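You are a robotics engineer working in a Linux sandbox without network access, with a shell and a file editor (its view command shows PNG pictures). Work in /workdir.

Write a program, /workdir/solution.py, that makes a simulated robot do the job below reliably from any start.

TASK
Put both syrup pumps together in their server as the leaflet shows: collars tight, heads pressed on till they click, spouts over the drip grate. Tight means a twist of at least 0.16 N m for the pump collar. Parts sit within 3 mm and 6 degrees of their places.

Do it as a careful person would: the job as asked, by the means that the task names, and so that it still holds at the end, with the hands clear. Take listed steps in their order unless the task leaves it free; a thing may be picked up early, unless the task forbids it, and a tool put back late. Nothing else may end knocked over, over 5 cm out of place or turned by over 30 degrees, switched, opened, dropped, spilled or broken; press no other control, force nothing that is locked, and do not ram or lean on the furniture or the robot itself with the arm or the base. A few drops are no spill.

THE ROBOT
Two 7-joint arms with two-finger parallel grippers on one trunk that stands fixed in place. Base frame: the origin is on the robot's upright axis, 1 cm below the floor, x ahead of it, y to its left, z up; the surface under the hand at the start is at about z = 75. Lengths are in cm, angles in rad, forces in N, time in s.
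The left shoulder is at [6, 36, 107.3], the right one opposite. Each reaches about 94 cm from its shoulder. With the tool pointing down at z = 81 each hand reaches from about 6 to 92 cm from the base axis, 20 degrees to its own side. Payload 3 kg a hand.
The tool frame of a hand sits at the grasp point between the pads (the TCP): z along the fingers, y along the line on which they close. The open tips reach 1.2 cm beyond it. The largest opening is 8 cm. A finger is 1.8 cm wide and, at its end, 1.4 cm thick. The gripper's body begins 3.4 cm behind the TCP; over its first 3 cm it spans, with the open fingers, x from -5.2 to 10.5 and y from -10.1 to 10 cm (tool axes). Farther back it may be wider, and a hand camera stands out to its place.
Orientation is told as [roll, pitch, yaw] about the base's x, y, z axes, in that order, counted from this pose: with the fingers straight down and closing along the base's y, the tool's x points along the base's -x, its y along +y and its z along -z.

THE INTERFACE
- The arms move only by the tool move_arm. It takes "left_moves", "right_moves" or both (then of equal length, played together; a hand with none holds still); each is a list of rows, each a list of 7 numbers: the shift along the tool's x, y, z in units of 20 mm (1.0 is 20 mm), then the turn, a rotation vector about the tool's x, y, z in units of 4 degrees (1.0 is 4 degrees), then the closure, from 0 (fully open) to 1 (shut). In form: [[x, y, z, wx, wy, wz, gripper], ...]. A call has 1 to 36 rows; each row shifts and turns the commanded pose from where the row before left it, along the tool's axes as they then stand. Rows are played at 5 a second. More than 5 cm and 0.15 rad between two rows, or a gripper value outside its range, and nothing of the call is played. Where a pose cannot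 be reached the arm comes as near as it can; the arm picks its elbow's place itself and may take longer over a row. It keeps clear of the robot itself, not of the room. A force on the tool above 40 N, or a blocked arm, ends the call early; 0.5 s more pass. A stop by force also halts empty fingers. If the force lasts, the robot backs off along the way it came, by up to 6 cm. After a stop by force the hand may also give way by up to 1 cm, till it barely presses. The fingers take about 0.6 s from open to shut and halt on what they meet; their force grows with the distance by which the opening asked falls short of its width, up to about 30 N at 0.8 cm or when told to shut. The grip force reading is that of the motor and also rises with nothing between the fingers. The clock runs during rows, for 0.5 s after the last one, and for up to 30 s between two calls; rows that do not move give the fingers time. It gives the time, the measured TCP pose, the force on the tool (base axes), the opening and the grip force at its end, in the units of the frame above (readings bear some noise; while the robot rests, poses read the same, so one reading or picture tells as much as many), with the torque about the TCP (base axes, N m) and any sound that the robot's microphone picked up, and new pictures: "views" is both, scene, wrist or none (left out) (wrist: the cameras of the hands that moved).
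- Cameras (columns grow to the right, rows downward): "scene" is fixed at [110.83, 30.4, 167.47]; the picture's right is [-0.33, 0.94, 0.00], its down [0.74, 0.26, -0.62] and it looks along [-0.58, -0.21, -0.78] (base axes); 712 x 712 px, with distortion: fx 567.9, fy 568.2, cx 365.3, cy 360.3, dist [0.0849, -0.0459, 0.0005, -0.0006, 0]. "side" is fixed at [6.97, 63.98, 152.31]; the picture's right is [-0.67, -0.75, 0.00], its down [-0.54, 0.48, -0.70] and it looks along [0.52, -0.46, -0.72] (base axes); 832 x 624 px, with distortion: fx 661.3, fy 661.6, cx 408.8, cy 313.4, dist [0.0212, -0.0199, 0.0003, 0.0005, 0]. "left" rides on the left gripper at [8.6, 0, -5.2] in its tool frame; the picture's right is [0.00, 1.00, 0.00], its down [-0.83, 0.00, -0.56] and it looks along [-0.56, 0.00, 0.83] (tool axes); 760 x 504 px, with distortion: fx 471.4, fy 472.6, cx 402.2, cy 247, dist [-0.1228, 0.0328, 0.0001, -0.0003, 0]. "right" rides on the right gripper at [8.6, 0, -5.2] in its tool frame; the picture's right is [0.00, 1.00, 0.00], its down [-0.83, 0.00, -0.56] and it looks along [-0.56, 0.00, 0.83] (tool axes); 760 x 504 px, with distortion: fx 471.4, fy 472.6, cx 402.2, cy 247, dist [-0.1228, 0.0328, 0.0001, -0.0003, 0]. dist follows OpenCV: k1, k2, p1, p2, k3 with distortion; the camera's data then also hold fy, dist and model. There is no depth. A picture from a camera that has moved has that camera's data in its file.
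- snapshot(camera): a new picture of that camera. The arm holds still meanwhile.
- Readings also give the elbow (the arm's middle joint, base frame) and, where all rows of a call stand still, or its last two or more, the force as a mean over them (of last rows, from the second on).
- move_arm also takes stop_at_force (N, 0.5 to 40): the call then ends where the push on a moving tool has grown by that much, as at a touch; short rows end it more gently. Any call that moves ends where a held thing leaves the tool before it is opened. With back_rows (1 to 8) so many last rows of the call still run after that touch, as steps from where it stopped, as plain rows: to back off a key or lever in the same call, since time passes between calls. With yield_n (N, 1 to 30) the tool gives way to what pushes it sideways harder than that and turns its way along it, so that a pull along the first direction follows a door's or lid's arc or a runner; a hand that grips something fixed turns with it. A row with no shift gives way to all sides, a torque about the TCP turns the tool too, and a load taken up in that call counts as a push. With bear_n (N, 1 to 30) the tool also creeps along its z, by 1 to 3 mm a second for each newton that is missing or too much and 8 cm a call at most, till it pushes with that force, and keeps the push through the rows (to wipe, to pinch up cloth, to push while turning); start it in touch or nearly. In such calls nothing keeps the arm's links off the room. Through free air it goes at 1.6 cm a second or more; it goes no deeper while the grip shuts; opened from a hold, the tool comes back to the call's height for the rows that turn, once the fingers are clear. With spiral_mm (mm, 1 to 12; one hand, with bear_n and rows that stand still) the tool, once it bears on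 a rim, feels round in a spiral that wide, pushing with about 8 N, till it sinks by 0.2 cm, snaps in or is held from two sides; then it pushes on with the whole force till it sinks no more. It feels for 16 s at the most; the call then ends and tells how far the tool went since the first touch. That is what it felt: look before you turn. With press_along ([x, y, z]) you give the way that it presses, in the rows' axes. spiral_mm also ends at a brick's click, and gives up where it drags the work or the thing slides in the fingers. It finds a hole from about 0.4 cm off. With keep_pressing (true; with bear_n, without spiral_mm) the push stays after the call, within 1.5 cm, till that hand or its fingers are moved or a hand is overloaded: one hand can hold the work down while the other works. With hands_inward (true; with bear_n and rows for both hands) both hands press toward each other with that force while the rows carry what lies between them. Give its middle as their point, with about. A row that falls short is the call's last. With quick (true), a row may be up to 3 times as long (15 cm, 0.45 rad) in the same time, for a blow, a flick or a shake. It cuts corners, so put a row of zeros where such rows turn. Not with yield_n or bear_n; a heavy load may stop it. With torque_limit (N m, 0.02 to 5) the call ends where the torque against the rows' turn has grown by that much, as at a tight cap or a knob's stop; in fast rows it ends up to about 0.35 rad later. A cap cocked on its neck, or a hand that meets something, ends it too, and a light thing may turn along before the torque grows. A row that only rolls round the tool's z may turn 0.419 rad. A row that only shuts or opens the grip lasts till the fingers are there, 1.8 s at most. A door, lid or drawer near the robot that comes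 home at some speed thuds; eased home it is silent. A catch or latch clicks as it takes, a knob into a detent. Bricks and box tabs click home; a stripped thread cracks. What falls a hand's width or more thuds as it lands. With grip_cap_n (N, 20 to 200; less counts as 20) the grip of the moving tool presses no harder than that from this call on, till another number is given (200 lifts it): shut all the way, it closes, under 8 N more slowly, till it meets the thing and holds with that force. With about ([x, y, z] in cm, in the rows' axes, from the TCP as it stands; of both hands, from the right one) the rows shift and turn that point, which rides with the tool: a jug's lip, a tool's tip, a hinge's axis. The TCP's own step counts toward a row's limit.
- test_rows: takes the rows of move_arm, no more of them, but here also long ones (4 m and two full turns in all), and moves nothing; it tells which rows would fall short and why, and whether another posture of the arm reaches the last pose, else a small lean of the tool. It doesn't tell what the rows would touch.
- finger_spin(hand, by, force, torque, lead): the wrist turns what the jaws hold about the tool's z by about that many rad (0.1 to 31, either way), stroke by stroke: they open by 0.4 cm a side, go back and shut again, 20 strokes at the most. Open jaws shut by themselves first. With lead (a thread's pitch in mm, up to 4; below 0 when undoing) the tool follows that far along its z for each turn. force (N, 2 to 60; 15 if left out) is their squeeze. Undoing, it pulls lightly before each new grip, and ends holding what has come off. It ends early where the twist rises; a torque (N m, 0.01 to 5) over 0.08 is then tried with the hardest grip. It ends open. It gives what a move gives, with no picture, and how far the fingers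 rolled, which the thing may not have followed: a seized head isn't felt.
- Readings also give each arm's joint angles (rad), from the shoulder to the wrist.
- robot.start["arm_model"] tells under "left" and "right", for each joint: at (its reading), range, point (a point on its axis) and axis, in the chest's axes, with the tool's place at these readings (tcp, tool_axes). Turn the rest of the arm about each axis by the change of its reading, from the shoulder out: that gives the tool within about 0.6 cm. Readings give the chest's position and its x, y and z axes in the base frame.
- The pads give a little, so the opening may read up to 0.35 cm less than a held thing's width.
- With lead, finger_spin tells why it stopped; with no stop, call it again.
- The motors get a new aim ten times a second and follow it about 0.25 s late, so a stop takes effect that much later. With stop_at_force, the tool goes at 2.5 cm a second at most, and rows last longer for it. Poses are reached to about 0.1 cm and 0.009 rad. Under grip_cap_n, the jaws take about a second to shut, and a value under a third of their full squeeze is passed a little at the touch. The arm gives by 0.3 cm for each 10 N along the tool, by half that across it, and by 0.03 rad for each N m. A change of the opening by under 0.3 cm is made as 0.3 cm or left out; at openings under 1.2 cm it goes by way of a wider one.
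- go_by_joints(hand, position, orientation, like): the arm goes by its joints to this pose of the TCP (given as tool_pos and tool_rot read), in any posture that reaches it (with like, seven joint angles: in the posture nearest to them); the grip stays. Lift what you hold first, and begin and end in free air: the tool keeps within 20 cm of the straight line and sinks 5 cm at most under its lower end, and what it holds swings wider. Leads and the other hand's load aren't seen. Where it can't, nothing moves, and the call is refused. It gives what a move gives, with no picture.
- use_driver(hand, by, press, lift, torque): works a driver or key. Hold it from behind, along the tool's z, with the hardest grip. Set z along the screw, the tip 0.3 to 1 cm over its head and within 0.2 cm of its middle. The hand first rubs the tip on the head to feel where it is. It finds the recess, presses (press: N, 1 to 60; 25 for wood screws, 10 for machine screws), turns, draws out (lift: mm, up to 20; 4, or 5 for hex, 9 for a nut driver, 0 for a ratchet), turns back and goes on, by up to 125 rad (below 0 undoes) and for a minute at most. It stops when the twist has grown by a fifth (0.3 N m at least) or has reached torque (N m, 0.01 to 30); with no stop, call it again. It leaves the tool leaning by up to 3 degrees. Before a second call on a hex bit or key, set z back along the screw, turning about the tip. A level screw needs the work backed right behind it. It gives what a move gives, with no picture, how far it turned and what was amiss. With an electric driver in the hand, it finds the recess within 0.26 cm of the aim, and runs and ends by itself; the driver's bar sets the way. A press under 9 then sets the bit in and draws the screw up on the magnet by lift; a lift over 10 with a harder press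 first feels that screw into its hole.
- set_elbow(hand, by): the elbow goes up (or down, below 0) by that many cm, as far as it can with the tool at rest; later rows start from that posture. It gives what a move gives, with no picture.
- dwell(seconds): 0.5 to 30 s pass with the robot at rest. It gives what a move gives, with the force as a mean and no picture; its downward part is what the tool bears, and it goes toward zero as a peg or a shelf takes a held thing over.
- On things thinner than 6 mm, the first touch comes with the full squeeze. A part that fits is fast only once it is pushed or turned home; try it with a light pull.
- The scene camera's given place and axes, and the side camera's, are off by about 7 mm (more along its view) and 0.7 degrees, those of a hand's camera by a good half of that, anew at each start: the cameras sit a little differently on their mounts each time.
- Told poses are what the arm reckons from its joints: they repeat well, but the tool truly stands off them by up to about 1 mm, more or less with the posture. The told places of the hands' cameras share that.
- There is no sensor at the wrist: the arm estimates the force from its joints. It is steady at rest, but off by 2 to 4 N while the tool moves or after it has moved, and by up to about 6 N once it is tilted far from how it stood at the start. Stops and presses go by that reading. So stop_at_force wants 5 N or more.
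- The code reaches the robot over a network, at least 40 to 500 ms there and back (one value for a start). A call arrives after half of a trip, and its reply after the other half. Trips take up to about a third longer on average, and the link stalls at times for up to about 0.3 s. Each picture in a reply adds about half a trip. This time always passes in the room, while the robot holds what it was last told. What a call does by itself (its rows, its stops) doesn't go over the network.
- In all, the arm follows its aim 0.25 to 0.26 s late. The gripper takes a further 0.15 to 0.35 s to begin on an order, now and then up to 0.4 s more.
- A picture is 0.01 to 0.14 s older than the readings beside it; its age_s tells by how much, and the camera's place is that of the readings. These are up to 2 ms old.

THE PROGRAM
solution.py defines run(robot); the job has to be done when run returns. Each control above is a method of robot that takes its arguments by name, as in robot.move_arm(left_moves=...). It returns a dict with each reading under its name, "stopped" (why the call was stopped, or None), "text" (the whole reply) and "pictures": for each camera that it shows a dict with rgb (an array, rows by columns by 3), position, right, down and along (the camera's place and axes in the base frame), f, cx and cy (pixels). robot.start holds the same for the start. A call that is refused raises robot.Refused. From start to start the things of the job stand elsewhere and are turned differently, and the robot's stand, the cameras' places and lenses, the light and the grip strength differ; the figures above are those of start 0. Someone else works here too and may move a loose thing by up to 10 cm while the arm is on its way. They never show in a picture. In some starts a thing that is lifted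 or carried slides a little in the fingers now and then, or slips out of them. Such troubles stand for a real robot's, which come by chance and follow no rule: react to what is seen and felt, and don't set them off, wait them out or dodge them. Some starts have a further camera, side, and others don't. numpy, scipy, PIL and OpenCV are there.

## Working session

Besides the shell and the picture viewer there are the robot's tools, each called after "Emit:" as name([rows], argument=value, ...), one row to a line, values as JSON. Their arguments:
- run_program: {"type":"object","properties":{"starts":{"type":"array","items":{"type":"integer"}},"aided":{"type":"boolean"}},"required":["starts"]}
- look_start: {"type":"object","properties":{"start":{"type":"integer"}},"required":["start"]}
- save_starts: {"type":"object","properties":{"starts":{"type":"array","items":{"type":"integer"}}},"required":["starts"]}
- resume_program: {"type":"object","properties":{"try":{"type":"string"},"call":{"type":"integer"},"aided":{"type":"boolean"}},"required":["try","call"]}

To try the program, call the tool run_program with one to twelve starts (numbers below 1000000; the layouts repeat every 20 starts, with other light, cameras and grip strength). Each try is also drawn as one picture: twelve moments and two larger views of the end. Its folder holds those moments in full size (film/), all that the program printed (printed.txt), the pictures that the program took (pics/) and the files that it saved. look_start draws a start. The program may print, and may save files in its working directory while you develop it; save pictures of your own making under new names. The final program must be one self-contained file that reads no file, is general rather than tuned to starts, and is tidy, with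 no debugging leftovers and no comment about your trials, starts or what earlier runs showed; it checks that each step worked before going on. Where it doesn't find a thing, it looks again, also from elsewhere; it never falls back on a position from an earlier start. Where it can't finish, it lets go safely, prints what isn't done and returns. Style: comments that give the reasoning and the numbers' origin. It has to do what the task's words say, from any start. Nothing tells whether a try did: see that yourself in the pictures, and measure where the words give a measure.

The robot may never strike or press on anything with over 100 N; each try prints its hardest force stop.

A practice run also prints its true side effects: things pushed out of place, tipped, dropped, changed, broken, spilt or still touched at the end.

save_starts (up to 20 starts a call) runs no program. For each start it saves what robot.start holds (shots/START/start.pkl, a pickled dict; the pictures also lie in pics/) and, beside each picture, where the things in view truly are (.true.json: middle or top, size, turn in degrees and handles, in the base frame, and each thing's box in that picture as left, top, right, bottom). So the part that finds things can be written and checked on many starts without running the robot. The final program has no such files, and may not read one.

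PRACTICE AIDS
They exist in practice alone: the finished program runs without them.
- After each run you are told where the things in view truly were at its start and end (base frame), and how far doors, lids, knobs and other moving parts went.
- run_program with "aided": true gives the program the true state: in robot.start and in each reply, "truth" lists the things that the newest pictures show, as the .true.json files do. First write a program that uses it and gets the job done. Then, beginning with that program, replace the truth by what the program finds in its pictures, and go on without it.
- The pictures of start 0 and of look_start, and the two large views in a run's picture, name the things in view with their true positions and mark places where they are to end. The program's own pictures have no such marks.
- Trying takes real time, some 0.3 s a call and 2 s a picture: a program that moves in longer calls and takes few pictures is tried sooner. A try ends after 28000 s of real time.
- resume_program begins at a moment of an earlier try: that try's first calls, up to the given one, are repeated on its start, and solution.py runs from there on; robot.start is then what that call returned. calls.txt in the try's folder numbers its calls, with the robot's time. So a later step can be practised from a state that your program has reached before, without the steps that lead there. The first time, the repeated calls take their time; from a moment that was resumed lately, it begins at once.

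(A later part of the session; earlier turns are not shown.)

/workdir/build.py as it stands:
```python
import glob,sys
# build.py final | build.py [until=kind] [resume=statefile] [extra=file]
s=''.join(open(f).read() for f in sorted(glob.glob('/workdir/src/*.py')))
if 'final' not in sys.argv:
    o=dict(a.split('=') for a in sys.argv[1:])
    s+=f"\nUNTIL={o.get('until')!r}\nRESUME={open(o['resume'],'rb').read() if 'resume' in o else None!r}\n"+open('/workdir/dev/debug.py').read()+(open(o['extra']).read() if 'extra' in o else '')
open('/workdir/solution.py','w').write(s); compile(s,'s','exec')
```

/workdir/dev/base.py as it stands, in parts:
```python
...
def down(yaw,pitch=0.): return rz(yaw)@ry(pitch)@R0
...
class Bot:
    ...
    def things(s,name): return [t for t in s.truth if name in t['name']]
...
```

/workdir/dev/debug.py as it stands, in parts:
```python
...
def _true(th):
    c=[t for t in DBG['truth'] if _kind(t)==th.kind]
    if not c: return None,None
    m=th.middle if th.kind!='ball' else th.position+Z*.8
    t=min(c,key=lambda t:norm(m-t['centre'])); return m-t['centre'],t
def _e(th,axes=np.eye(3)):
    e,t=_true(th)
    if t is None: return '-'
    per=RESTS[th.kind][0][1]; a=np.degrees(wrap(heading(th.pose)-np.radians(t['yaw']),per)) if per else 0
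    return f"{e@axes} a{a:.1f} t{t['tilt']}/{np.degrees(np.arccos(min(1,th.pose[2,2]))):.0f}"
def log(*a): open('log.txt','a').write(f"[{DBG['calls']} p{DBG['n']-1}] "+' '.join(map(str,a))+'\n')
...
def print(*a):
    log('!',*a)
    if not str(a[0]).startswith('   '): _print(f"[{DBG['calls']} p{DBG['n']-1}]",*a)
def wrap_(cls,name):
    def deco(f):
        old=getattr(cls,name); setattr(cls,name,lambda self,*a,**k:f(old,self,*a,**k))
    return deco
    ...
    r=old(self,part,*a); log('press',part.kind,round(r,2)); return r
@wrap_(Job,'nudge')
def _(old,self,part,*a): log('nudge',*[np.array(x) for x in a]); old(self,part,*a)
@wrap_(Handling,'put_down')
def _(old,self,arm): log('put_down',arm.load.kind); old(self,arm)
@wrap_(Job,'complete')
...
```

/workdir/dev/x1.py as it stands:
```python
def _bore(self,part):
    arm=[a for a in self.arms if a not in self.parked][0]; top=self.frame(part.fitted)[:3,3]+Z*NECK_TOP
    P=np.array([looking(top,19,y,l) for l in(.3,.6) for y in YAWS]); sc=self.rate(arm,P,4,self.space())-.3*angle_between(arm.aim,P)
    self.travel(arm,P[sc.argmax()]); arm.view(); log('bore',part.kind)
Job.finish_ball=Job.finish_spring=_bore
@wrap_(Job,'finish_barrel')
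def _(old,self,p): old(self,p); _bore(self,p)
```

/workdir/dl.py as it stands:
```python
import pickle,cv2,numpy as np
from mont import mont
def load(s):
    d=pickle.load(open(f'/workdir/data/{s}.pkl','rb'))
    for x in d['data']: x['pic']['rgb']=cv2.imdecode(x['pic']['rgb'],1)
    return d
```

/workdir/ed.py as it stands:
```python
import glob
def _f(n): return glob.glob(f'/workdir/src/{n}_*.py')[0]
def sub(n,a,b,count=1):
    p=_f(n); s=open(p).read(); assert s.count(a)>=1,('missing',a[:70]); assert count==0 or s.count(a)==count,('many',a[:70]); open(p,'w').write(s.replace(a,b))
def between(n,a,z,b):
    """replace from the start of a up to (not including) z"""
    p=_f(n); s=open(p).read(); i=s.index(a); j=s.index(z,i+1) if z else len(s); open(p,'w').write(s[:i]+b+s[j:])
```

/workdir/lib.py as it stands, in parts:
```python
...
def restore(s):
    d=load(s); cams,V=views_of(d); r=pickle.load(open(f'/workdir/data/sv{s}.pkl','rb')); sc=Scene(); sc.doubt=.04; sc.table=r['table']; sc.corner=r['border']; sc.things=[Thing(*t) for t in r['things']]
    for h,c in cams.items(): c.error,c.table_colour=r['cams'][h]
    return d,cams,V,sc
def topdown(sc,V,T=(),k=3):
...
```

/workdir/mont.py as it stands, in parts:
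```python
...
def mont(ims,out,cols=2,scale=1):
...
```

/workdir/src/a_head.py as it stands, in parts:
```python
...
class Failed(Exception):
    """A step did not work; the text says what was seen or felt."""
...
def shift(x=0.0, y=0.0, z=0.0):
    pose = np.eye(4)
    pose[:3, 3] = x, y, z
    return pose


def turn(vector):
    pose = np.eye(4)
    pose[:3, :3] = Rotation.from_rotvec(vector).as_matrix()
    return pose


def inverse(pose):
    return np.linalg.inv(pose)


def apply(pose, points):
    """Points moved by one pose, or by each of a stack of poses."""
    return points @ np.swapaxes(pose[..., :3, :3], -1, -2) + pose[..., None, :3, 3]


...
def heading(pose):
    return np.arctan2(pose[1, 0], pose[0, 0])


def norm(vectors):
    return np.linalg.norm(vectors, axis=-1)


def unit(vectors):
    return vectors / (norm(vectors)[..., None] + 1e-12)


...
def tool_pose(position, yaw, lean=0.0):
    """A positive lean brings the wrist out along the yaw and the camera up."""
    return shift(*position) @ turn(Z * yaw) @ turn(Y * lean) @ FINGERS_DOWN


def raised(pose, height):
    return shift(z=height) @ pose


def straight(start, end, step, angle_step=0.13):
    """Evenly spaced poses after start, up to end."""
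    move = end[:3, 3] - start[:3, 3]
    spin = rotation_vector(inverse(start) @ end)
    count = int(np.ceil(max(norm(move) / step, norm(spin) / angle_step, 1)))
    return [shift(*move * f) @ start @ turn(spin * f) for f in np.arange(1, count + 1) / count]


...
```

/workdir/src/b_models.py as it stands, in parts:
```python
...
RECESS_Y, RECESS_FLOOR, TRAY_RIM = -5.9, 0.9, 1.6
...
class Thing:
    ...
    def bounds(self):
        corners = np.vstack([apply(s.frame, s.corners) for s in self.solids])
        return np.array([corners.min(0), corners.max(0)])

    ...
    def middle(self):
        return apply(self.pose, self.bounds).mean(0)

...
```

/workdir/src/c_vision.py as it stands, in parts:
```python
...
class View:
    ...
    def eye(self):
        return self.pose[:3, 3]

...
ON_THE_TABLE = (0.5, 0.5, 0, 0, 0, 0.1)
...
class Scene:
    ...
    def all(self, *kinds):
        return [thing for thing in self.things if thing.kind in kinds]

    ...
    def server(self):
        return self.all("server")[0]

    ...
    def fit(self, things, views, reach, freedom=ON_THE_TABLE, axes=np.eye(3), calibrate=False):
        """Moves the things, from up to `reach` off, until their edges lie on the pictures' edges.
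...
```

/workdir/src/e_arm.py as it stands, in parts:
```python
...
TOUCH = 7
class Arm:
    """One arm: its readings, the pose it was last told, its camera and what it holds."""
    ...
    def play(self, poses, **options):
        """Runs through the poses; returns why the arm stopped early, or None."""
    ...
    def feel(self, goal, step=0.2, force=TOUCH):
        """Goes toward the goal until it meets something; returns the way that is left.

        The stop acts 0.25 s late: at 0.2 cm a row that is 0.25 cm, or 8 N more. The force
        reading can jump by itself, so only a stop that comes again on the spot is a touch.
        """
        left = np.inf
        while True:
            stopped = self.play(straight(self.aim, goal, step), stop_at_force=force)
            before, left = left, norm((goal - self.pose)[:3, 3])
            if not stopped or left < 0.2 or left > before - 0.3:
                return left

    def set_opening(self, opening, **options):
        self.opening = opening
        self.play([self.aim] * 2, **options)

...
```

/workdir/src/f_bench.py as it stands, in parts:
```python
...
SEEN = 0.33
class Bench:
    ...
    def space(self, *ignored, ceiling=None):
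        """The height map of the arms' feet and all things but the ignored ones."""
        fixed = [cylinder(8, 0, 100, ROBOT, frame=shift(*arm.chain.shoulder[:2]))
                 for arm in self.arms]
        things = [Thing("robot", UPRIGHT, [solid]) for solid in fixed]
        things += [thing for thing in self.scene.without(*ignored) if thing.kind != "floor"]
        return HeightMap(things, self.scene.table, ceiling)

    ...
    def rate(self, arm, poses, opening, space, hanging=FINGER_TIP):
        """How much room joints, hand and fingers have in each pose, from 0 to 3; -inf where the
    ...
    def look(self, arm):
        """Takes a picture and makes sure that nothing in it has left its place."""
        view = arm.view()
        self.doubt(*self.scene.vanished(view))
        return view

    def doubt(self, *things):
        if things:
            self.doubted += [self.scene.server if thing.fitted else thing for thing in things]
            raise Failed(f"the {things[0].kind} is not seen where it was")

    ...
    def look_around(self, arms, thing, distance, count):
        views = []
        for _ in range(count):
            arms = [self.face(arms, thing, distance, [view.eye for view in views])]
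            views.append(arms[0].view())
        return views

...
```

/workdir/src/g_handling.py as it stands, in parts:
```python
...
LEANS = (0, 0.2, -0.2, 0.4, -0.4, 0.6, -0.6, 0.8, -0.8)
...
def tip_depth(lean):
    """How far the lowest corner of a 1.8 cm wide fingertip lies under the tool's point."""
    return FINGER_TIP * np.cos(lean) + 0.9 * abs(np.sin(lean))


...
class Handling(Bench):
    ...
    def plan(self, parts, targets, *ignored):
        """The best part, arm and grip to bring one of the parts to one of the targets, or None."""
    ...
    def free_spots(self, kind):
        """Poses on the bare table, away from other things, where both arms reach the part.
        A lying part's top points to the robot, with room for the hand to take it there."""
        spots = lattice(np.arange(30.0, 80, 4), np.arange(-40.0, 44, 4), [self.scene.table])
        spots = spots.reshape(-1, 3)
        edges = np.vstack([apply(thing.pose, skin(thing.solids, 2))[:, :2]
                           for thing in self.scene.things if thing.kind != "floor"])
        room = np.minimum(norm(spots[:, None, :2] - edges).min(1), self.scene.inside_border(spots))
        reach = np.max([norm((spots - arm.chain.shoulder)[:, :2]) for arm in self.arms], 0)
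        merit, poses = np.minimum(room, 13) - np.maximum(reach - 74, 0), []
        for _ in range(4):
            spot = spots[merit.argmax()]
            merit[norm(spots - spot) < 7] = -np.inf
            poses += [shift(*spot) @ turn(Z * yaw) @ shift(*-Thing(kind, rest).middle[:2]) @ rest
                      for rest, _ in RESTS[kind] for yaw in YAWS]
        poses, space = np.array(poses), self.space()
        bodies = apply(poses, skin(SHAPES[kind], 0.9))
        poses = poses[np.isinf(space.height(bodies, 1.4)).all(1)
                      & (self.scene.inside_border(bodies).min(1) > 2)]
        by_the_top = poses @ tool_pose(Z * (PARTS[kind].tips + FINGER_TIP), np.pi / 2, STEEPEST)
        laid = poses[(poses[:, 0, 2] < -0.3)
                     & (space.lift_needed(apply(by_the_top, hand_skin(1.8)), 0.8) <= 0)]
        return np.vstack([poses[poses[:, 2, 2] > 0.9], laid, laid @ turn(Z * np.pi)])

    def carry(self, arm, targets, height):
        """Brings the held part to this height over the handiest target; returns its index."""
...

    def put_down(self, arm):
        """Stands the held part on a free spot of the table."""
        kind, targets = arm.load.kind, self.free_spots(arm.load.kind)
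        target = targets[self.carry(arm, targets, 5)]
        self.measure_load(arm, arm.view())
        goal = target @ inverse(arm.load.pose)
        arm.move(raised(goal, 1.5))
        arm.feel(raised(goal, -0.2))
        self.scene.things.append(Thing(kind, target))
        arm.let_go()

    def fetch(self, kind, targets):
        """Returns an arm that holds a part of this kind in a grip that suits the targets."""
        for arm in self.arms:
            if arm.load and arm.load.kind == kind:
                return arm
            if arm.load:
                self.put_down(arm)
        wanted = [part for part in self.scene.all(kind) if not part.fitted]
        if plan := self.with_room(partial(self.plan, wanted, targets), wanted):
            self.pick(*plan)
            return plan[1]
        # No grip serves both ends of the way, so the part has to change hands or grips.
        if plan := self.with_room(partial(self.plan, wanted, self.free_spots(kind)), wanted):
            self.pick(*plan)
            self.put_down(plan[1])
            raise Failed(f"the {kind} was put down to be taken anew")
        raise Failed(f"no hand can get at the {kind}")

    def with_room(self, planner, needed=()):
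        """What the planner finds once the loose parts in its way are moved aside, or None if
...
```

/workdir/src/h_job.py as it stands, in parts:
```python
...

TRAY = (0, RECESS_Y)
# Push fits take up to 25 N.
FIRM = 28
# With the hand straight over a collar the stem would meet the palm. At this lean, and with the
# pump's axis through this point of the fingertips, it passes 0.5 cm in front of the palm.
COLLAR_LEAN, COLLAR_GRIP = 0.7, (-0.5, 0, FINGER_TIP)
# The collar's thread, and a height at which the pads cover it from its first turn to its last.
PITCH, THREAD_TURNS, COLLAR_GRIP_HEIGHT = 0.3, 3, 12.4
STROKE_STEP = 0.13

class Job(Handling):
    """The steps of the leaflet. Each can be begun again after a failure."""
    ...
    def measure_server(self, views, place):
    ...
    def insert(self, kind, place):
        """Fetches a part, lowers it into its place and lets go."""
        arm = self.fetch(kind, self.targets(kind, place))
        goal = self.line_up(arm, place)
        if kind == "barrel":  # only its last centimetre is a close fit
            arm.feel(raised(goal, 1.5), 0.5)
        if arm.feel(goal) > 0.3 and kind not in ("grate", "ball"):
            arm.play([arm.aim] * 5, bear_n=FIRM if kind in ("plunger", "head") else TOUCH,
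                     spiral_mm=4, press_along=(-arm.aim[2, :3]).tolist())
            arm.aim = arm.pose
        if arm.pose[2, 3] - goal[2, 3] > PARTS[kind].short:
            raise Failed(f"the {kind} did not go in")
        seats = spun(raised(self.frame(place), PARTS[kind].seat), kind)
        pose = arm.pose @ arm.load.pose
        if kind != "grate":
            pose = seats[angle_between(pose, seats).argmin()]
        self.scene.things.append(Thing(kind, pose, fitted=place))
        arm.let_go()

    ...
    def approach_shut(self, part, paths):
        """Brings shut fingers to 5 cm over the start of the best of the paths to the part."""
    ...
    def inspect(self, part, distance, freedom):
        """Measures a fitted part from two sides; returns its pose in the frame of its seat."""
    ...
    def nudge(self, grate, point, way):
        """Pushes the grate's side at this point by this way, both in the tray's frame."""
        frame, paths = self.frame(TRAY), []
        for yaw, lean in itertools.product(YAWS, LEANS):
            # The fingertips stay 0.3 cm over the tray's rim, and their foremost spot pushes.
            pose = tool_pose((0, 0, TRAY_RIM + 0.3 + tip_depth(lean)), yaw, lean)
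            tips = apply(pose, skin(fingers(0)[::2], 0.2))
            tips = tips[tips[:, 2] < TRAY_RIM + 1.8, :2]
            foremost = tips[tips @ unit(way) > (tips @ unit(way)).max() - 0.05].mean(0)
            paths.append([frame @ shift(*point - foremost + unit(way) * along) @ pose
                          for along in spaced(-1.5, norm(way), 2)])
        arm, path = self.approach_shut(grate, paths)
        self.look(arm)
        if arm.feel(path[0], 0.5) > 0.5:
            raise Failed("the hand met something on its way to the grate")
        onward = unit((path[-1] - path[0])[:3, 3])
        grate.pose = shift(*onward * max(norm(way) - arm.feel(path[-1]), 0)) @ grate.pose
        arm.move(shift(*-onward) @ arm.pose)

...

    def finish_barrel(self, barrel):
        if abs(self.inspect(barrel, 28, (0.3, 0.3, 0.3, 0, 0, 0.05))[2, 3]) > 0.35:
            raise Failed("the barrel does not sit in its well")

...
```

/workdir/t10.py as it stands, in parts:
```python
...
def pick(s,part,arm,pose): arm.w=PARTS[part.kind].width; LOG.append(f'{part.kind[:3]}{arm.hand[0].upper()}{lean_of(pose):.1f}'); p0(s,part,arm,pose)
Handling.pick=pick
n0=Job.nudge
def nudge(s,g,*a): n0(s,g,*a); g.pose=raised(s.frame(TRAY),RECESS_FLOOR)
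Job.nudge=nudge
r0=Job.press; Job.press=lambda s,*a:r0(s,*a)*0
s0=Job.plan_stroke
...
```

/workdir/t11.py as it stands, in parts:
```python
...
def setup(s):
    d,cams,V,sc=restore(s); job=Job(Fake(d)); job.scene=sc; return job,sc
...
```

View /workdir/start0/pics/000_scene.png

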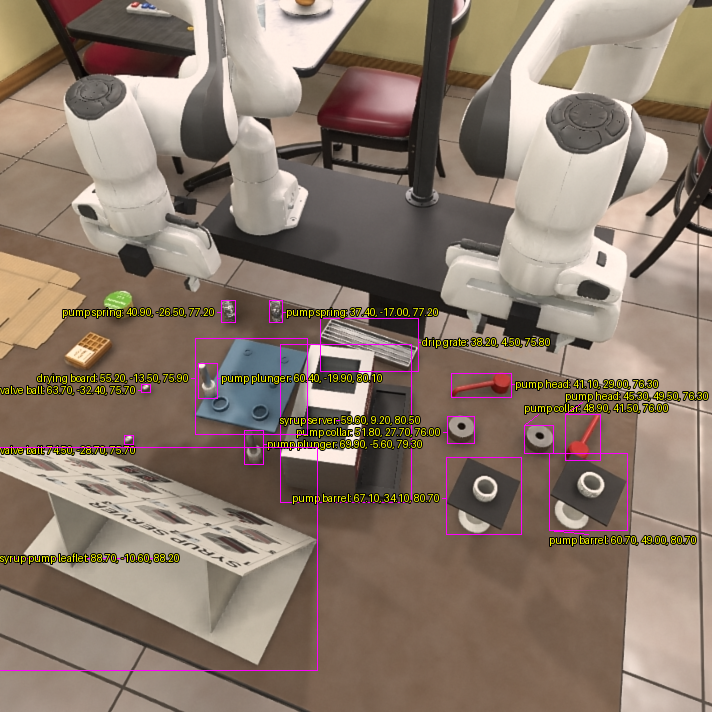

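```bash
cd /workdir && cat > e1.py <<'EOF'
from ed import *
between('e','        left = np.inf\n        while True:','    def set_opening','''        onward, left = unit((goal - self.aim)[:3, 3]), np.inf
        while True:
            stopped = self.play(straight(self.aim, goal, step), stop_at_force=force)
            before, left = left, (goal - self.pose)[:3, 3] @ onward
            if stopped:  # the robot's own aim then stays on the line, however the tool has given way
                self.aim = shift(*-onward * left) @ goal
            if not stopped or left < 0.2 or left > before - 0.3:
                return left

    def bear_down(self, poses, force, **options):
        """Runs through the poses while the tool presses straight down."""
        self.play(poses, bear_n=force, press_along=(-self.aim[2, :3]).tolist(), **options)
        self.aim = self.pose

''')
sub('h','''            arm.play([arm.aim] * 5, bear_n=FIRM if kind in ("plunger", "head") else TOUCH,
                     spiral_mm=4, press_along=(-arm.aim[2, :3]).tolist())
            arm.aim = arm.pose
''','''            arm.bear_down([arm.aim] * 5, FIRM if kind in ("plunger", "head") else TOUCH, spiral_mm=4)
''')
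between('h','    def nudge(','    def finish_barrel','''    def slide_home(self, grate):
        """Drags the grate to the tray's middle with the fingertips. There they rub to and fro,
        so that it drops off any rim; once it is in, they slip over it."""
        frame = self.frame(TRAY)
        begin = apply(inverse(frame) @ grate.pose, Z * grate.bounds[1, 2])[0] - 0.5 * Y
        stations = [begin] + [(x, y - 0.5, begin[2]) for x, y in RUBBING]
        arm, path = self.approach_shut(grate, [
            [frame @ tool_pose(station + Z * tip_depth(lean), yaw, lean) for station in stations]
            for yaw in YAWS for lean in LEANS])
        self.look(arm)
        if not 0.2 < arm.feel(raised(path[0], -1.2)) < 2.2:
            self.doubt(grate)
        # Slowly, since the tool follows a falling grate by only a few mm a second.
        arm.bear_down([pose @ inverse(path[0]) @ arm.aim for pair in itertools.pairwise(path)
                       for pose in straight(*pair, 0.2)], 5)

    def finish_grate(self, grate):
        """A free fit can't tell the grate's many parallel edges apart. So each way in which it
        can rest is tried on the pictures, and lying flat has to explain them best."""
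        if norm((grate.pose - self.frame(TRAY))[:2, 3]) > 1:
            self.inspect(grate, 28, ON_THE_TABLE)
        self.slide_home(grate)
        grate.pose = raised(self.frame(TRAY), RECESS_FLOOR)
        views = self.look_around(self.arms, grate, 28, 2)
        self.measure_server(views, TRAY)
        supports = []
        for rest in GRATE_RESTS:
            grate.pose = raised(self.frame(TRAY), RECESS_FLOOR) @ rest
            supports.append(self.scene.fit([grate], views, 0.4))
        print("   rests", np.array(supports))
        if max(supports) < SEEN:
            grate.fitted = None
            self.doubt(grate)
        if supports[-1] < max(supports):
            raise Failed("the grate does not lie flat in its tray")

''')
sub('h','''TRAY = (0, RECESS_Y)
''','''TRAY = (0, RECESS_Y)
# From its seat the grate can be up on the tray's rim, 0.7 cm higher, with one side, one end
# or all round. The last entry is the seat itself.
GRATE_RESTS = [*(shift(0, 0.35 * side, 0.35) @ turn(X * 0.125 * side) for side in (-1, 1)),
               *(shift(0.4 * end, 0, 0.35) @ turn(Y * -0.035 * end) for end in (-1, 1)),
               shift(z=0.7), np.eye(4)]
# Across the tray and along it. Of each 1 cm, the give of the fingers takes up 0.4 cm.
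RUBBING = ((0, 0), (0, 1), (0, -1), (0, 0), (1, 0), (-1, 0), (0, 0))
''')
s=open('dev/debug.py').read()
i=s.index("@wrap_(Job,'nudge')"); j=s.index("@wrap_(Handling,'put_down')")
s=s[:i]+'''@wrap_(Job,'finish_grate')
def _(old,self,part):
    try: old(self,part)
    finally: e,t=_true(part); log('grate',_e(part,self.scene.server.pose[:3,:3]),t and np.array(t['foot_top_z'])-self.scene.table)
'''+s[j:]
open('dev/debug.py','w').write(s)
s=open('t10.py').read()
i=s.index("n0=Job.nudge"); j=s.index("r0=Job.press")
s=s[:i]+'''f0=Arm.feel
def feel(s,goal,*a,**k): r=f0(s,goal,*a,**k); return 1.2 if sys._getframe(1).f_code.co_name=='slide_home' else r
Arm.feel=feel
_p=print
lib.print=lambda *a,**k:None if str(a[0]).startswith('   ') else _p(*a,**k)
'''+s[j:]
open('t10.py','w').write(s)
EOF
python3 e1.py && cat par.sh && time ./par.sh t10.py 2>&1 | cut -c1-220 | sort -n | head -50; python3 build.py extra=dev/x1.py
```

```text
#!/bin/bash
export OMP_NUM_THREADS=1 OPENBLAS_NUM_THREADS=1
python3 $1 0 1 2 3 4 5 6 7 8 9 > /tmp/a.txt 2>&1 &
python3 $1 10 11 12 13 14 15 16 17 18 19 > /tmp/b.txt 2>&1; wait; cat /tmp/a.txt /tmp/b.txt
0 graR0.2 barL0.0 barL0.0 balR0.0 balR0.0 sprL0.0 sprL0.0 pluR0.0 pluR0.0 colR0.0 [l13] colL0.2 [l16] heaR0.0 heaL0.2 308 calls 22 s
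Both pumps are put together.
Both pumps are put together.
Both pumps are put together.
Both pumps are put together.
Both pumps are put together.
Both pumps are put together.
Both pumps are put together.
Both pumps are put together.
Both pumps are put together.
Both pumps are put together.
Both pumps are put together.
Both pumps are put together.
Both pumps are put together.
Both pumps are put together.
Both pumps are put together.
Both pumps are put together.
Both pumps are put together.
Both pumps are put together.
Stopped: the grate could not be fitted. Not done: grate, barrel, barrel, ball, ball, spring, spring, plunger, plunger, collar, collar, head, head.
Stopped: the grate could not be fitted. Not done: grate, barrel, barrel, ball, ball, spring, spring, plunger, plunger, collar, collar, head, head.
grate: no hand has room to push the grate
grate: no hand has room to push the grate
grate: no hand has room to push the grate
grate: no hand has room to push the grate
grate: no hand has room to push the grate
grate: no hand has room to push the grate
grate: no hand has room to push the grate
grate: no hand has room to push the grate
grate: no hand has room to push the grate
grate: no hand has room to push the grate
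grate: no hand has room to push the grate
grate: no hand has room to push the grate
grate: no hand has room to push the grate
grate: no hand has room to push the grate
grate: the grate was put down to be taken anew
plunger: the plunger was put down to be taken anew
1 graL0.2 barL0.0 barL0.2 balL0.0 balL0.2 sprL0.0 sprL0.0 pluR0.0 pluR0.0 colR0.0 [l18] colR0.0 [r15] heaL0.0 heaR0.0 305 calls 23 s
2 graR0.2 graL0.2 barL0.0 barL0.0 balL0.0 balR0.0 sprL0.0 sprL0.8 pluR0.0 pluR0.0 colL0.0 [l17] colR0.0 [r13] heaR0.4 heaL0.4 330 calls 23 s
3 graR0.4 barL0.0 barL0.2 balR0.0 balR0.2 sprR0.0 sprR0.0 pluR0.0 pluR0.2 colR0.0 [l10] colL0.0 [r12] heaR0.0 heaR0.2 308 calls 20 s
4 graL0.4 barL0.0 barL0.0 balL0.0 balL0.0 sprL0.0 sprL0.6 pluL0.0 pluR0.0 colL0.0 [l16] colL0.2 [l17] heaL0.2 heaL0.2 309 calls 21 s
5 graR0.4 50 calls 24 s
6 pluL0.0 graL0.4 barL0.0 barL0.0 balL0.0 balR0.2 sprR0.0 sprL0.0 pluL0.0 pluL0.2 colL0.0 [l15] colL0.6 [l17] heaR0.0 heaL0.2 340 calls 29 s
7 graR0.4 barL0.0 barL0.0 balR0.2 balR0.2 sprL0.0 sprR0.4 pluR0.0 pluL0.0 colL0.0 [l14] colL0.0 [l16] heaR0.0 heaR0.2 306 calls 23 s
8 graR0.2 barL0.0 barL0.0 balR0.2 balR0.0 sprR0.0 sprR0.0 pluL0.0 pluR0.2 colR0.0 [r17] colR0.0 [r15] heaR0.0 heaL0.2 321 calls 23 s
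9 graL0.4 barL0.0 barL0.0 balL0.0 balR0.0 sprL0.0 sprL0.0 pluL0.0 pluR0.2 colL0.0 [l16] colL0.0 [l16] heaL0.2 heaR0.2 310 calls 22 s
10 graR0.2 barL0.0 barL0.0 balL0.0 balR0.0 sprL0.0 sprR0.2 pluR0.0 pluL0.0 colR0.0 [l17] colL0.2 [l18] heaR0.0 heaL0.4 321 calls 22 s
11 graL0.4 barL0.0 barL0.2 balL0.0 balL0.2 sprL0.0 pluL0.0 sprL0.4 pluL0.0 pluL0.2 colL0.0 [l7] colL0.8 [l6] heaL0.2 heaL0.4 303 calls 25 s
12 graL0.4 barL0.0 barL0.0 balL0.0 balL0.0 sprL0.0 sprR0.0 pluR0.0 pluR0.0 colL0.0 [l16] colL0.2 [l17] heaR0.0 heaL0.2 323 calls 22 s
13 graR0.2 barL0.0 barL0.0 balL0.0 balL0.2 sprL0.0 sprL0.0 pluL0.0 pluR0.0 colR0.0 [l14] colL0.0 [l17] heaR0.4 heaL0.6 306 calls 22 s
real	6m14.194s
user	9m45.332s
sys	0m16.118s
```

```bash
cd /workdir && grep -B1 -A1 Stopped /tmp/b.txt | cut -c1-100; cat t11.py; cat > t13.py <<'EOF'
from t11 import *
for s in map(int,sys.argv[1:]):
    j=setup(s); sc=j.scene; g=sc.all('grate')[0]; sc.things.remove(g); F=j.frame(TRAY); print(s,F[:3,3],heading(F)); sp=j.space()
    for x in (-6,-3,0,3,6):
      o=[]
      for y in (.5,-.5,-1.5,-2.5):
        P=np.array([F@tool_pose((x,y,2.7+tip_depth(l)),yw,l) for yw in YAWS for l in LEANS])
        o.append([(int(np.isfinite(r).sum()),float(r.max().round(1))) for r in [j.rate(a,P,0,sp) for a in j.arms]])
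      print(x,o)
EOF
python3 t13.py 5 17 2>&1 | cut -c1-200 | tail -30
```

```text
grate: no hand has room to push the grate
Stopped: the grate could not be fitted. Not done: grate, barrel, barrel, ball, ball, spring, spring,
18 graR0.2 barR0.0 barR0.0 barR0.0 barR0.0 barR0.0 barR0.0 barR0.0 140 calls 164 s
from t10 import *
def why(job,poses,opening,space,hang,arms=(0,1)):
    for arm in [job.arms[k] for k in arms]:
        above=poses.copy(); above[:,2,3]=job.ceiling+hang+5; q,sl=arm.chain.solve(poses); ab=arm.chain.solve(above)[1]
        h=space.clearance(apply(poses,hand_skin(.9)),.6); f=space.clearance(arm.chain.forearm(q),.6); t=space.clearance(apply(poses,skin(fingers(opening),.45)),.1)
        c=lambda a,lo:''.join('x' if v<lo else str(min(9,int(v*10))) for v in a)
        print(arm.hand,'\n slack',c(sl,.0),'\n above',c(ab,.0),'\n hand ',c(h,0),'\n fore ',c(f,0),'\n tips ',c(t,0))
def setup(s):
    d,cams,V,sc=restore(s); job=Job(Fake(d)); job.scene=sc; return job,sc
if __name__=='__main__':
    job,sc=setup(2); p=sc.all('grate')[0]; print(p.position,sc.server.position,heading(sc.server.pose)); P=job.pick_poses(p); why(job,P,6.9,job.space(p),1.6)
    for a in job.arms: print(np.isfinite(job.rate_places(a,'grate',job.holds_for(p,P),job.targets('grate',TRAY),job.space(p))).sum(1))
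    job,sc=setup(13); sc.things=[t for t in sc.things if t.kind not in PARTS or t.kind=='head']+[Thing('plunger',raised(job.frame(WELLS[0]),9.75))]
    for p in sc.all('head'): print(p.position); why(job,job.pick_poses(p),4.7,job.space(p),1.8)
    job,sc=setup(11); sc.things=[t for t in sc.things if t.kind not in PARTS]+[Thing(k,raised(job.frame(w),PARTS[k].seat),fitted=w) for w in WELLS for k in('barrel','plunger')]
    for w in WELLS: print(job.frame(w)[:2,3]); why(job,np.array([job.collar_pose(w,y) for y in np.arange(0,6.2,.13)]),5.9,job.space(*job.fitted(w)),1.2,[0])
Traceback (most recent call last):
  File "/workdir/t13.py", line 3, in <module>
    j=setup(s); sc=j.scene; g=sc.all('grate')[0]; sc.things.remove(g); F=j.frame(TRAY); print(s,F[:3,3],heading(F)); sp=j.space()
                   ^^^^^^^
AttributeError: 'tuple' object has no attribute 'scene'
```

```bash
cd /workdir && sed -i 's/j=setup(s); sc=j.scene;/j,sc=setup(s);/' t13.py && python3 t13.py 5 18 2>&1 | cut -c1-200 | tail -30; python3 - <<'EOF'
from lib import *
ims=[]
for s in (5,18):
    d,c,V,sc=restore(s); ims.append(topdown(sc,V[:14]))
mont(ims,'v/a.png',2,1)
EOF
```

```text
5 [67.03 -0.18 74.35] 1.7694915123740387
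-6 [[(0, -inf), (3, 2.6)], [(2, 1.8), (8, 2.6)], [(1, 2.2), (7, 2.7)], [(5, 2.7), (8, 3.0)]]
-3 [[(3, 2.3), (1, 2.6)], [(4, 2.6), (5, 2.6)], [(4, 2.8), (7, 2.6)], [(6, 3.0), (6, 3.0)]]
0 [[(3, 2.6), (1, 2.5)], [(8, 2.6), (6, 2.5)], [(9, 2.9), (5, 2.6)], [(8, 3.0), (7, 3.0)]]
3 [[(6, 2.8), (1, 2.1)], [(11, 2.6), (2, 2.2)], [(14, 3.0), (3, 2.6)], [(21, 3.0), (8, 3.0)]]
6 [[(10, 3.0), (0, -inf)], [(16, 3.0), (0, -inf)], [(20, 3.0), (3, 2.6)], [(27, 3.0), (7, 2.9)]]
18 [58.23  3.25 74.39] 3.0967947785971797
-6 [[(0, -inf), (0, -inf)], [(0, -inf), (0, -inf)], [(0, -inf), (0, -inf)], [(0, -inf), (0, -inf)]]
-3 [[(0, -inf), (0, -inf)], [(0, -inf), (0, -inf)], [(0, -inf), (0, -inf)], [(0, -inf), (0, -inf)]]
0 [[(0, -inf), (0, -inf)], [(0, -inf), (0, -inf)], [(0, -inf), (0, -inf)], [(0, -inf), (0, -inf)]]
3 [[(1, 2.2), (1, 2.3)], [(0, -inf), (0, -inf)], [(0, -inf), (0, -inf)], [(0, -inf), (0, -inf)]]
6 [[(2, 2.4), (2, 2.6)], [(3, 2.3), (2, 2.3)], [(1, 2.0), (0, -inf)], [(4, 2.3), (2, 1.5)]]
```

View /workdir/v/a.png

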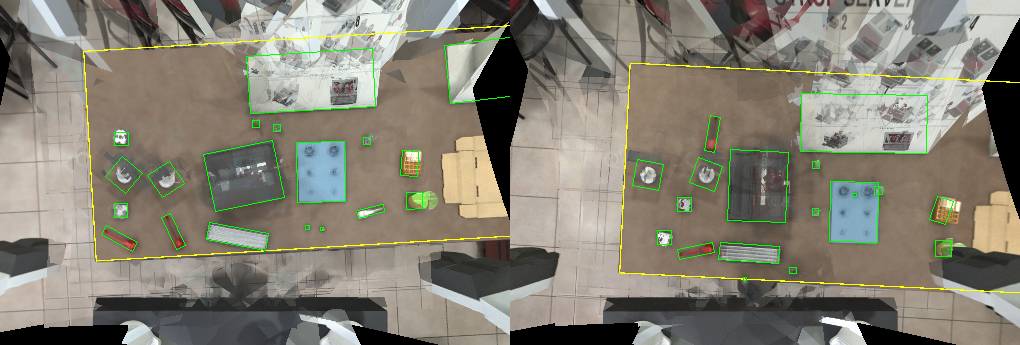

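```bash
cd /workdir && cat > e1.py <<'EOF'
from ed import *
between('h','        frame = self.frame(TRAY)\n        begin =','        self.look(arm)\n        if not 0.2','''        frame, paths = self.frame(TRAY), []
        middles = np.array([(inverse(frame) @ grate.pose)[:2, 3], *RUBBING])
        for x, y, yaw, lean in itertools.product((0, -3, 3), (-0.8, -1.8), YAWS, LEANS):
            if abs(middles[0, 0] + x) < 11:  # beyond the tray's end the grate would tip up
                height = grate.middle[2] - frame[2, 3] + 0.9 + tip_depth(lean)
                paths.append([frame @ tool_pose((*spot, height), yaw, lean)
                              for spot in middles + (x, y)])
        arm, path = self.approach_shut(grate, paths)
''')
sub('g','''        merit, poses = np.minimum(room, 13) - np.maximum(reach - 74, 0), []
''','''        # Round the server the hands need more room than elsewhere.
        room = np.minimum(room, norm(spots - self.scene.server.position) / 2 - 2)
        merit, poses = np.minimum(room, 13) - np.maximum(reach - 74, 0), []
''')
sub('g','''    def put_down(self, arm):
        """Stands the held part on a free spot of the table."""
        kind, targets = arm.load.kind, self.free_spots(arm.load.kind)
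        target = targets[self.carry(arm, targets, 5)]
''','''    def put_down(self, arm, spots=None):
        """Stands the held part on a free spot of the table."""
        kind = arm.load.kind
        spots = self.free_spots(kind) if spots is None else spots
        target = spots[self.carry(arm, spots, 5)]
''')
sub('g','''        if plan := self.with_room(partial(self.plan, wanted, self.free_spots(kind)), wanted):
            self.pick(*plan)
            self.put_down(plan[1])
''','''        if plan := self.with_room(partial(self.plan, wanted, self.free_spots(kind)), wanted):
            self.move_aside(*plan)
''')
sub('g','''                self.pick(*plan)
                self.put_down(plan[1])
        return planner()
''','''                self.move_aside(*plan)
        return planner()
''')
sub('g','''    def fetch(self''','''    def move_aside(self, part, arm, pose):
        spots = self.free_spots(part.kind)  # while its present spot still counts as taken
        self.pick(part, arm, pose)
        self.put_down(arm, spots)

    def fetch(self''')
s=open('dev/debug.py').read().replace("def _(old,self,arm): log('put_down',arm.load.kind); old(self,arm)","def _(old,self,arm,*a): log('put_down',arm.load.kind); old(self,arm,*a)"); open('dev/debug.py','w').write(s)
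EOF
python3 e1.py; export OMP_NUM_THREADS=1; (python3 t10.py 5 & python3 t10.py 18; wait) 2>&1 | cut -c1-220 | head; python3 build.py extra=dev/x1.py
```

```text
plunger: the plunger was put down to be taken anew
Both pumps are put together.
5 graR0.4 barL0.0 barL0.0 balL0.0 balL0.0 sprR0.0 sprR0.2 pluR0.2 pluR0.0 pluR0.9 colL0.0 [r15] colL0.2 [r17] heaR0.0 heaR0.2 323 calls 27 s
Both pumps are put together.
18 graR0.2 barR0.0 barR0.0 barL0.0 balL0.2 balR0.2 sprL0.0 sprL0.0 pluR0.0 pluR0.0 colR0.0 [r13] colR0.0 [l16] heaL0.0 heaL0.2 322 calls 139 s
```

Emit:
run_program(starts=[0], aided=true)

```text
start 0: the program ran to its end; ended at 565 s after 260 calls; force stops 0; side effects: none; picture: runs/017_start0/film.png
truly, at the start (base frame, cm): syrup server middle [59.6, 9.2, 80.5], turned -168.0 degrees; drip grate middle [38.2, 4.5, 75.8], turned -94.0 degrees; pump barrel middle [67.1, 34.1, 80.7], turned -98.0 degrees; valve ball middle [63.7, -32.4, 75.7], turned 148.0 degrees; pump spring middle [40.9, -26.5, 77.2], turned 114.0 degrees; pump plunger middle [69.9, -5.6, 79.3], turned -154.0 degrees; pump barrel middle [60.7, 49.0, 80.7], turned -14.0 degrees; valve ball middle [74.5, -28.7, 75.7], turned -138.0 degrees; pump spring middle [37.4, -17.0, 77.2], turned 60.0 degrees; pump plunger middle [60.4, -19.9, 80.1], turned -174.0 degrees; pump collar middle [51.8, 27.7, 76.0], turned -71.0 degrees; pump head middle [41.1, 29.0, 76.3], turned 32.0 degrees; pump collar middle [48.9, 41.5, 76.0], turned -90.0 degrees; pump head middle [45.3, 49.5, 76.3], turned -105.0 degrees; drying board middle [55.2, -13.5, 75.9], turned -84.0 degrees; syrup pump leaflet middle [88.7, -10.6, 88.2], turned -93.0 degrees
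truly, at the end (base frame, cm): syrup server middle [59.6, 9.2, 80.5], turned -168.0 degrees; drip grate middle [58.3, 14.9, 76.7], turned 12.0 degrees; pump barrel middle [65.8, 6.8, 82.5], turned -168.0 degrees; valve ball middle [65.7, 6.8, 78.8], turned -176.0 degrees; pump spring middle [42.3, -32.1, 77.2], turned 124.0 degrees; pump plunger middle [69.9, -5.6, 79.3], turned -154.0 degrees; pump barrel middle [54.9, 4.4, 82.5], turned 12.0 degrees; valve ball middle [54.9, 4.5, 78.8], turned -142.0 degrees; pump spring middle [37.4, -17.0, 77.2], turned 60.0 degrees; pump plunger middle [60.4, -19.9, 80.1], turned -174.0 degrees; pump collar middle [51.8, 27.7, 76.0], turned -71.0 degrees; pump head middle [41.1, 29.0, 76.3], turned 32.0 degrees; pump collar middle [48.9, 41.5, 76.0], turned -90.0 degrees; pump head middle [45.3, 49.5, 76.3], turned -105.0 degrees; breakfast box right front ear middle [43.3, -66.7, 75.1], turned to -0.0 degrees (shut 90.0, open 0.0); breakfast box right side middle [43.4, -78.5, 75.1], turned to 0.0 degrees (shut 90.0, open 0.0)
truly, parts that move: breakfast box inner wall turns from 90 (shut) to 0 (open) degrees: 0 at the start, 0 to 0 on the way, 0 at the end; breakfast box right front ear turns from 90 (shut) to 0 (open) degrees: -0 at the start, -0 to -0 on the way, -0 at the end; breakfast box right side turns from 90 (shut) to 0 (open) degrees: 0 at the start, 0 to 0 on the way, 0 at the end; breakfast box wall top turns from 90 (shut) to 0 (open) degrees: -0 at the start, -0 to -0 on the way, -0 at the end
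[71 p24] grate: the grate does not lie flat in its tray
[85 p27] grate: the grate does not lie flat in its tray
[99 p30] grate: the grate does not lie flat in its tray
[113 p33] grate: the grate does not lie flat in its tray
[248 p66] spring: the spring can't be lined up
[248 p66] spring: the spring can't be brought to its place in this grip
[248 p66] spring: the spring can't be brought to its place in this grip
[248 p66] spring: the spring can't be brought to its place in this grip
[248 p66] spring: the spring can't be brought to its place in this grip
[248 p66] spring: the spring can't be brought to its place in this grip
[248 p66] spring: the spring can't be brought to its place in this grip
[248 p66] Stopped: the spring could not be fitted. Not done: spring, spring, plunger, plunger, collar, collar, head, head.
```

```bash
cd /workdir && cat runs/017_start0/log.txt | cut -c1-170 | grep -v "stop7.*gap [0-9.]*  *$" | head -120
```

```text
[34 p15] table 74.87169605167946
[34 p15] ===== grate (0, -5.9) 50.0
[34 p15] pick grate right [38.13  4.63 74.87] lean 0.2 
[43 p17]   . r  grip200 z 1.77 off [0.   0.02 0.01] F [-0.8  1.3 -0.9] gap 5.57   
[43 p17] picked grate [-0.08 -0.01  0.01] a1.0 t0/0 30.1
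[47 p18] load grate 0.7 [-0.05 -0.02  0.07] a0.8 t3/3 -> [-0.07  0.07  0.2 ] a0.4 t3/3
[49 p19] load grate 0.67 [-0.09  0.08  0.19] a-0.1 t3/3 -> [-0.09  0.07  0.21] a0.1 t3/4
[57 p21] server [0.02 0.07 0.02] a-0.3 t0/0 0.69
[57 p21] inspect grate [ 7.11 -0.2   0.68] [-0.   -0.04  0.01] [-0.   -0.08 -0.05] a0.1 t0/3 [1.63 3.43]
[62 p22]   . r  stop7 z 4.66 off [-0.01  0.08  1.02] F [-1.5  2.4  0.9] gap 0.0  STOP 30/32 
[63 p22]   . r  stop7 z 4.62 off [0.02 0.16 0.98] F [-1.4  2.   0.4] gap 0.0  STOP 4 /6 
[64 p22]   . r  bear5 z 4.4 off [ 0.1   0.06 -0.22] F [-4.2  3.2  3.5] gap 0.0   
[65 p22]   . r  bear5 z 4.34 off [-0.01  0.15 -0.28] F [-4.5  2.4  4.5] gap 0.0   
[66 p22]   . r  bear5 z 4.37 off [ 0.21  0.15 -0.25] F [2.7 4.6 5.3] gap 0.0   
[71 p24] server [0.05 0.07 0.02] a-0.3 t0/0 0.62
[71 p24] !    rests [0.31 0.35 0.36 0.49 0.38 0.37]
[71 p24] grate [-1.82 -0.1  -0.43] a-1.2 t2/0 [0.93 3.53]
[71 p24] ! grate: the grate does not lie flat in its tray
[77 p25]   . r  stop7 z 4.67 off [0.04 0.16 1.67] F [-1.8  1.2 -0.1] gap 0.0  STOP 26/32 
[78 p25]   . r  stop7 z 4.63 off [0.08 0.18 1.63] F [-1.5  1.1  0.3] gap 0.0  STOP 4 /9 
[79 p25]   . r  bear5 z 4.57 off [ 0.03  0.21 -0.06] F [-3.3  2.7  4.5] gap 0.0   
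[80 p25]   . r  bear5 z 4.6 off [ 0.19  0.17 -0.03] F [2.2 4.  3.5] gap 0.0   
[85 p27] server [0.04 0.06 0.02] a-0.3 t0/0 0.62
[85 p27] !    rests [0.3  0.36 0.35 0.48 0.37 0.36]
[85 p27] grate [-1.6  -0.14 -0.43] a-1.2 t2/0 [0.93 3.53]
[85 p27] ! grate: the grate does not lie flat in its tray
[91 p28]   . r  stop7 z 4.7 off [-0.02  0.04  1.7 ] F [-1.   2.2  2.4] gap 0.0  STOP 27/32 
[92 p28]   . r  stop7 z 4.69 off [-0.01  0.07  1.69] F [-0.9  2.2  2.5] gap 0.0  STOP 4 /9 
[93 p28]   . r  bear5 z 4.63 off [-0.11  0.14 -0.06] F [-4.   1.   4.8] gap 0.0   
[94 p28]   . r  bear5 z 4.68 off [ 0.05  0.08 -0.01] F [1.7 3.6 5.3] gap 0.0   
[99 p30] server [0.06 0.06 0.02] a-0.3 t0/0 0.63
[99 p30] !    rests [0.28 0.36 0.34 0.47 0.38 0.36]
[99 p30] grate [-1.42 -0.14 -0.43] a-1.1 t2/0 [0.93 3.53]
[99 p30] ! grate: the grate does not lie flat in its tray
[105 p31]   . r  stop7 z 4.69 off [0.04 0.06 1.69] F [-1.4  2.7  0.6] gap 0.0  STOP 27/32 
[106 p31]   . r  stop7 z 4.68 off [0.05 0.1  1.68] F [-1.5  2.6  0.8] gap 0.0  STOP 4 /9 
[107 p31]   . r  bear5 z 4.56 off [-0.07  0.12 -0.12] F [-4.4  1.5  5.4] gap 0.0   
[108 p31]   . r  bear5 z 4.62 off [ 0.17  0.1  -0.06] F [0.4 3.1 4.7] gap 0.0   
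[113 p33] server [0.07 0.05 0.02] a-0.3 t0/0 0.63
[113 p33] !    rests [0.34 0.36 0.38 0.57 0.42 0.41]
[113 p33] grate [-0.44 -0.21 -0.43] a-1.2 t2/0 [0.93 3.53]
[113 p33] ! grate: the grate does not lie flat in its tray
[119 p34]   . r  stop7 z 4.75 off [-0.1   0.07  1.75] F [-1.7  0.4  0.3] gap 0.0  STOP 26/32 
[120 p34]   . r  stop7 z 4.67 off [-0.06  0.11  1.67] F [-1.2  1.   0.7] gap 0.0  STOP 4 /9 
[121 p34]   . r  bear5 z 4.6 off [-0.07  0.14 -0.07] F [-3.5  1.4  5. ] gap 0.0   
[122 p34]   . r  bear5 z 4.22 off [ 0.27  0.1  -0.45] F [3.2 3.1 3.1] gap 0.0   
[127 p36] server [0.06 0.06 0.02] a-0.2 t0/0 0.63
[127 p36] !    rests [0.23 0.62 0.44 0.51 0.3  0.68]
[127 p36] grate [-0.03 -0.04 -0.03] a-0.3 t0/0 [0.93 2.73]
[127 p36] ===== barrel (-5.6, 3.7) 341.1
[127 p36] pick barrel left [67.07 34.13 74.87] lean 0.0 
[139 p38]   . l  grip200 z 11.34 off [-0.04  0.03  0.04] F [1.  0.4 0.9] gap 3.36   
[139 p38] picked barrel [-0.01  0.02  0.02] a-0.0 t0/0 29.2
[143 p39] server [0.03 0.14 0.02] a-0.2 t0/0 0.81
[143 p39] load barrel 0.86 [0.04 0.08 0.07] a0.5 t0/0 -> [0.03 0.13 0.04] a0.4 t0/0
[145 p40] server [0.06 0.14 0.02] a-0.2 t0/0 0.81
[145 p40] load barrel 0.87 [-0.03  0.12  0.02] a-0.1 t0/0 -> [-0.04  0.12  0.02] a-0.1 t0/0
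[154 p42] server [ 0.12 -0.02  0.02] a-0.1 t0/0 [ 0.08 -0.03  0.07] a-0.2 t0/0 0.79
[154 p42] inspect barrel [0.   0.   0.05] [0.   0.   3.14] [ 0.05 -0.08 -0.02] a-0.2 t0/0 [ 1.83 13.43]
[156 p43] bore barrel
[156 p43] ===== barrel (5.6, 3.7) 394.7
[156 p43] pick barrel left [60.66 49.09 74.87] lean 0.0 
[164 p45]   . l  grip200 z 11.31 off [0.07 0.04 0.01] F [0.4 1.8 0.2] gap 3.28   
[164 p45] picked barrel [0.03 0.07 0.02] a0.1 t0/0 29.9
[168 p46] server [0.01 0.14 0.02] a-0.1 t0/0 0.77
[168 p46] load barrel 0.81 [0.05 0.07 0.11] a0.1 t1/0 -> [0.04 0.07 0.07] a0.1 t1/0
[170 p47] server [-0.02  0.14  0.02] a-0.1 t0/0 0.81
[170 p47] load barrel 0.81 [-0.05  0.09  0.11] a0.1 t0/0 -> [-0.05  0.09  0.11] a0.0 t0/0
[179 p49] server [0.12 0.03 0.02] a-0.2 t0/0 [0.08 0.07 0.07] a-0.3 t0/0 0.72
[179 p49] inspect barrel [-0.    0.    0.04] [-0.   -0.   -1.57] [-0.03 -0.1  -0.03] a-0.3 t0/0 [ 1.83 13.43]
[181 p50] bore barrel
[181 p50] ===== ball (-5.6, 3.7) 433.8
[181 p50] pick ball right [ 63.53 -32.44  74.87] lean 0.0 
[193 p52]   . r  grip200 z 1.39 off [ 0.02  0.   -0.01] F [0.  1.  1.8] gap 1.46   
[193 p52] picked ball [-0.09 -0.11  0.03] a0.0 t0/0 29.8
[196 p53] server [0.01 0.06 0.02] a-0.2 t0/0 [ 0.   -0.01  0.02] a-0.3 t0/0 0.6
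[198 p54] server [0.01 0.11 0.02] a-0.2 t0/0 [0.01 0.03 0.02] a-0.3 t0/0 0.59
[201 p54]   . r  z 14.82 off [ 0.03 -0.01 -0.02] F [-0.8  0.2  1.3] gap 2.74 thud  
[204 p55] bore ball
[204 p55] ===== ball (5.6, 3.7) 474.1
[204 p55] pick ball right [ 74.47 -28.7   74.87] lean 0.0 
[213 p57]   . r  grip200 z 1.41 off [ 0.   -0.04  0.01] F [-1.4  0.4  0.1] gap 1.46   
[213 p57] picked ball [-0.07  0.08  0.03] a0.0 t0/0 30.1
[216 p58] server [0.02 0.11 0.02] a-0.2 t0/0 [-0.05  0.1   0.03] a-0.3 t0/0 0.84
[218 p59] server [0.   0.12 0.02] a-0.2 t0/0 [-0.05  0.12  0.03] a-0.3 t0/0 0.84
[221 p59]   . r  z 14.93 off [-0.04  0.    0.07] F [-0.9  0.4  0.9] gap 2.74 thud  
[224 p60] bore ball
[224 p60] ===== spring (-5.6, 3.7) 504.0
[224 p60] pick spring left [ 40.84 -26.44  74.87] lean 0.0 
[237 p62]   . l  grip200 z 3.6 off [-0.03 -0.03 -0.  ] F [-0.9  1.6 -0.6] gap 2.24   
[237 p62] picked spring [-0.03  0.11  0.08] a0.0 t0/0 30.1
[241 p63] server [0.07 0.12 0.02] a-0.2 t0/0 [0.08 0.07 0.02] a-0.3 t0/0 0.86
[241 p63] load spring 0.77 [0.06 0.11 0.13] a0.0 t1/0 -> [ 0.37  0.14 -0.09] a0.0 t1/9
[243 p64] server [0.04 0.12 0.03] a-0.2 t0/0 [0.06 0.07 0.03] a-0.3 t0/0 0.89
[243 p64] load spring 0.71 [ 0.39  0.06 -0.08] a0.0 t8/0 -> [ 0.33  0.01 -1.06] a0.0 t8/2
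[245 p65] server [0.05 0.12 0.03] a-0.2 t0/0 [0.06 0.09 0.03] a-0.3 t0/0 0.87
[245 p65] load spring 0.78 [ 0.28  0.01 -1.11] a0.0 t10/0 -> [-0.06  0.06 -1.7 ] a0.0 t10/3
[247 p66] server [0.05 0.11 0.03] a-0.2 t0/0 [0.06 0.09 0.03] a-0.3 t0/0 0.87
[247 p66] load spring 0.67 [ 0.2   0.12 -1.46] a0.0 t7/1 -> [ 0.06  0.14 -1.86] a0.0 t7/5
[248 p66] ! spring: the spring can't be lined up
[248 p66] ! spring: the spring can't be brought to its place in this grip
[248 p66] ! spring: the spring can't be brought to its place in this grip
[248 p66] ! spring: the spring can't be brought to its place in this grip
[248 p66] ! spring: the spring can't be brought to its place in this grip
[248 p66] ! spring: the spring can't be brought to its place in this grip
[248 p66] ! spring: the spring can't be brought to its place in this grip
[248 p66] ! Stopped: the spring could not be fitted. Not done: spring, spring, plunger, plunger, collar, collar, head, head.
[248 p66] put_down spring
[252 p67] load spring 0.7 [ 0.21  0.13 -1.86] a0.0 t4/0 -> [ 0.8   0.19 -0.72] a0.0 t4/12
[254 p67]   . l  stop7 z 3.59 off [ 0.05 -0.04  1.36] F [ 0.6  0.4 -0.2] gap 2.18  STOP 5 /9 
[255 p67]   . l  stop7 z 3.59 off [ 0.08 -0.05  1.36] F [ 0.6 -0.1  0.3] gap 2.18  STOP 4 /7 
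```

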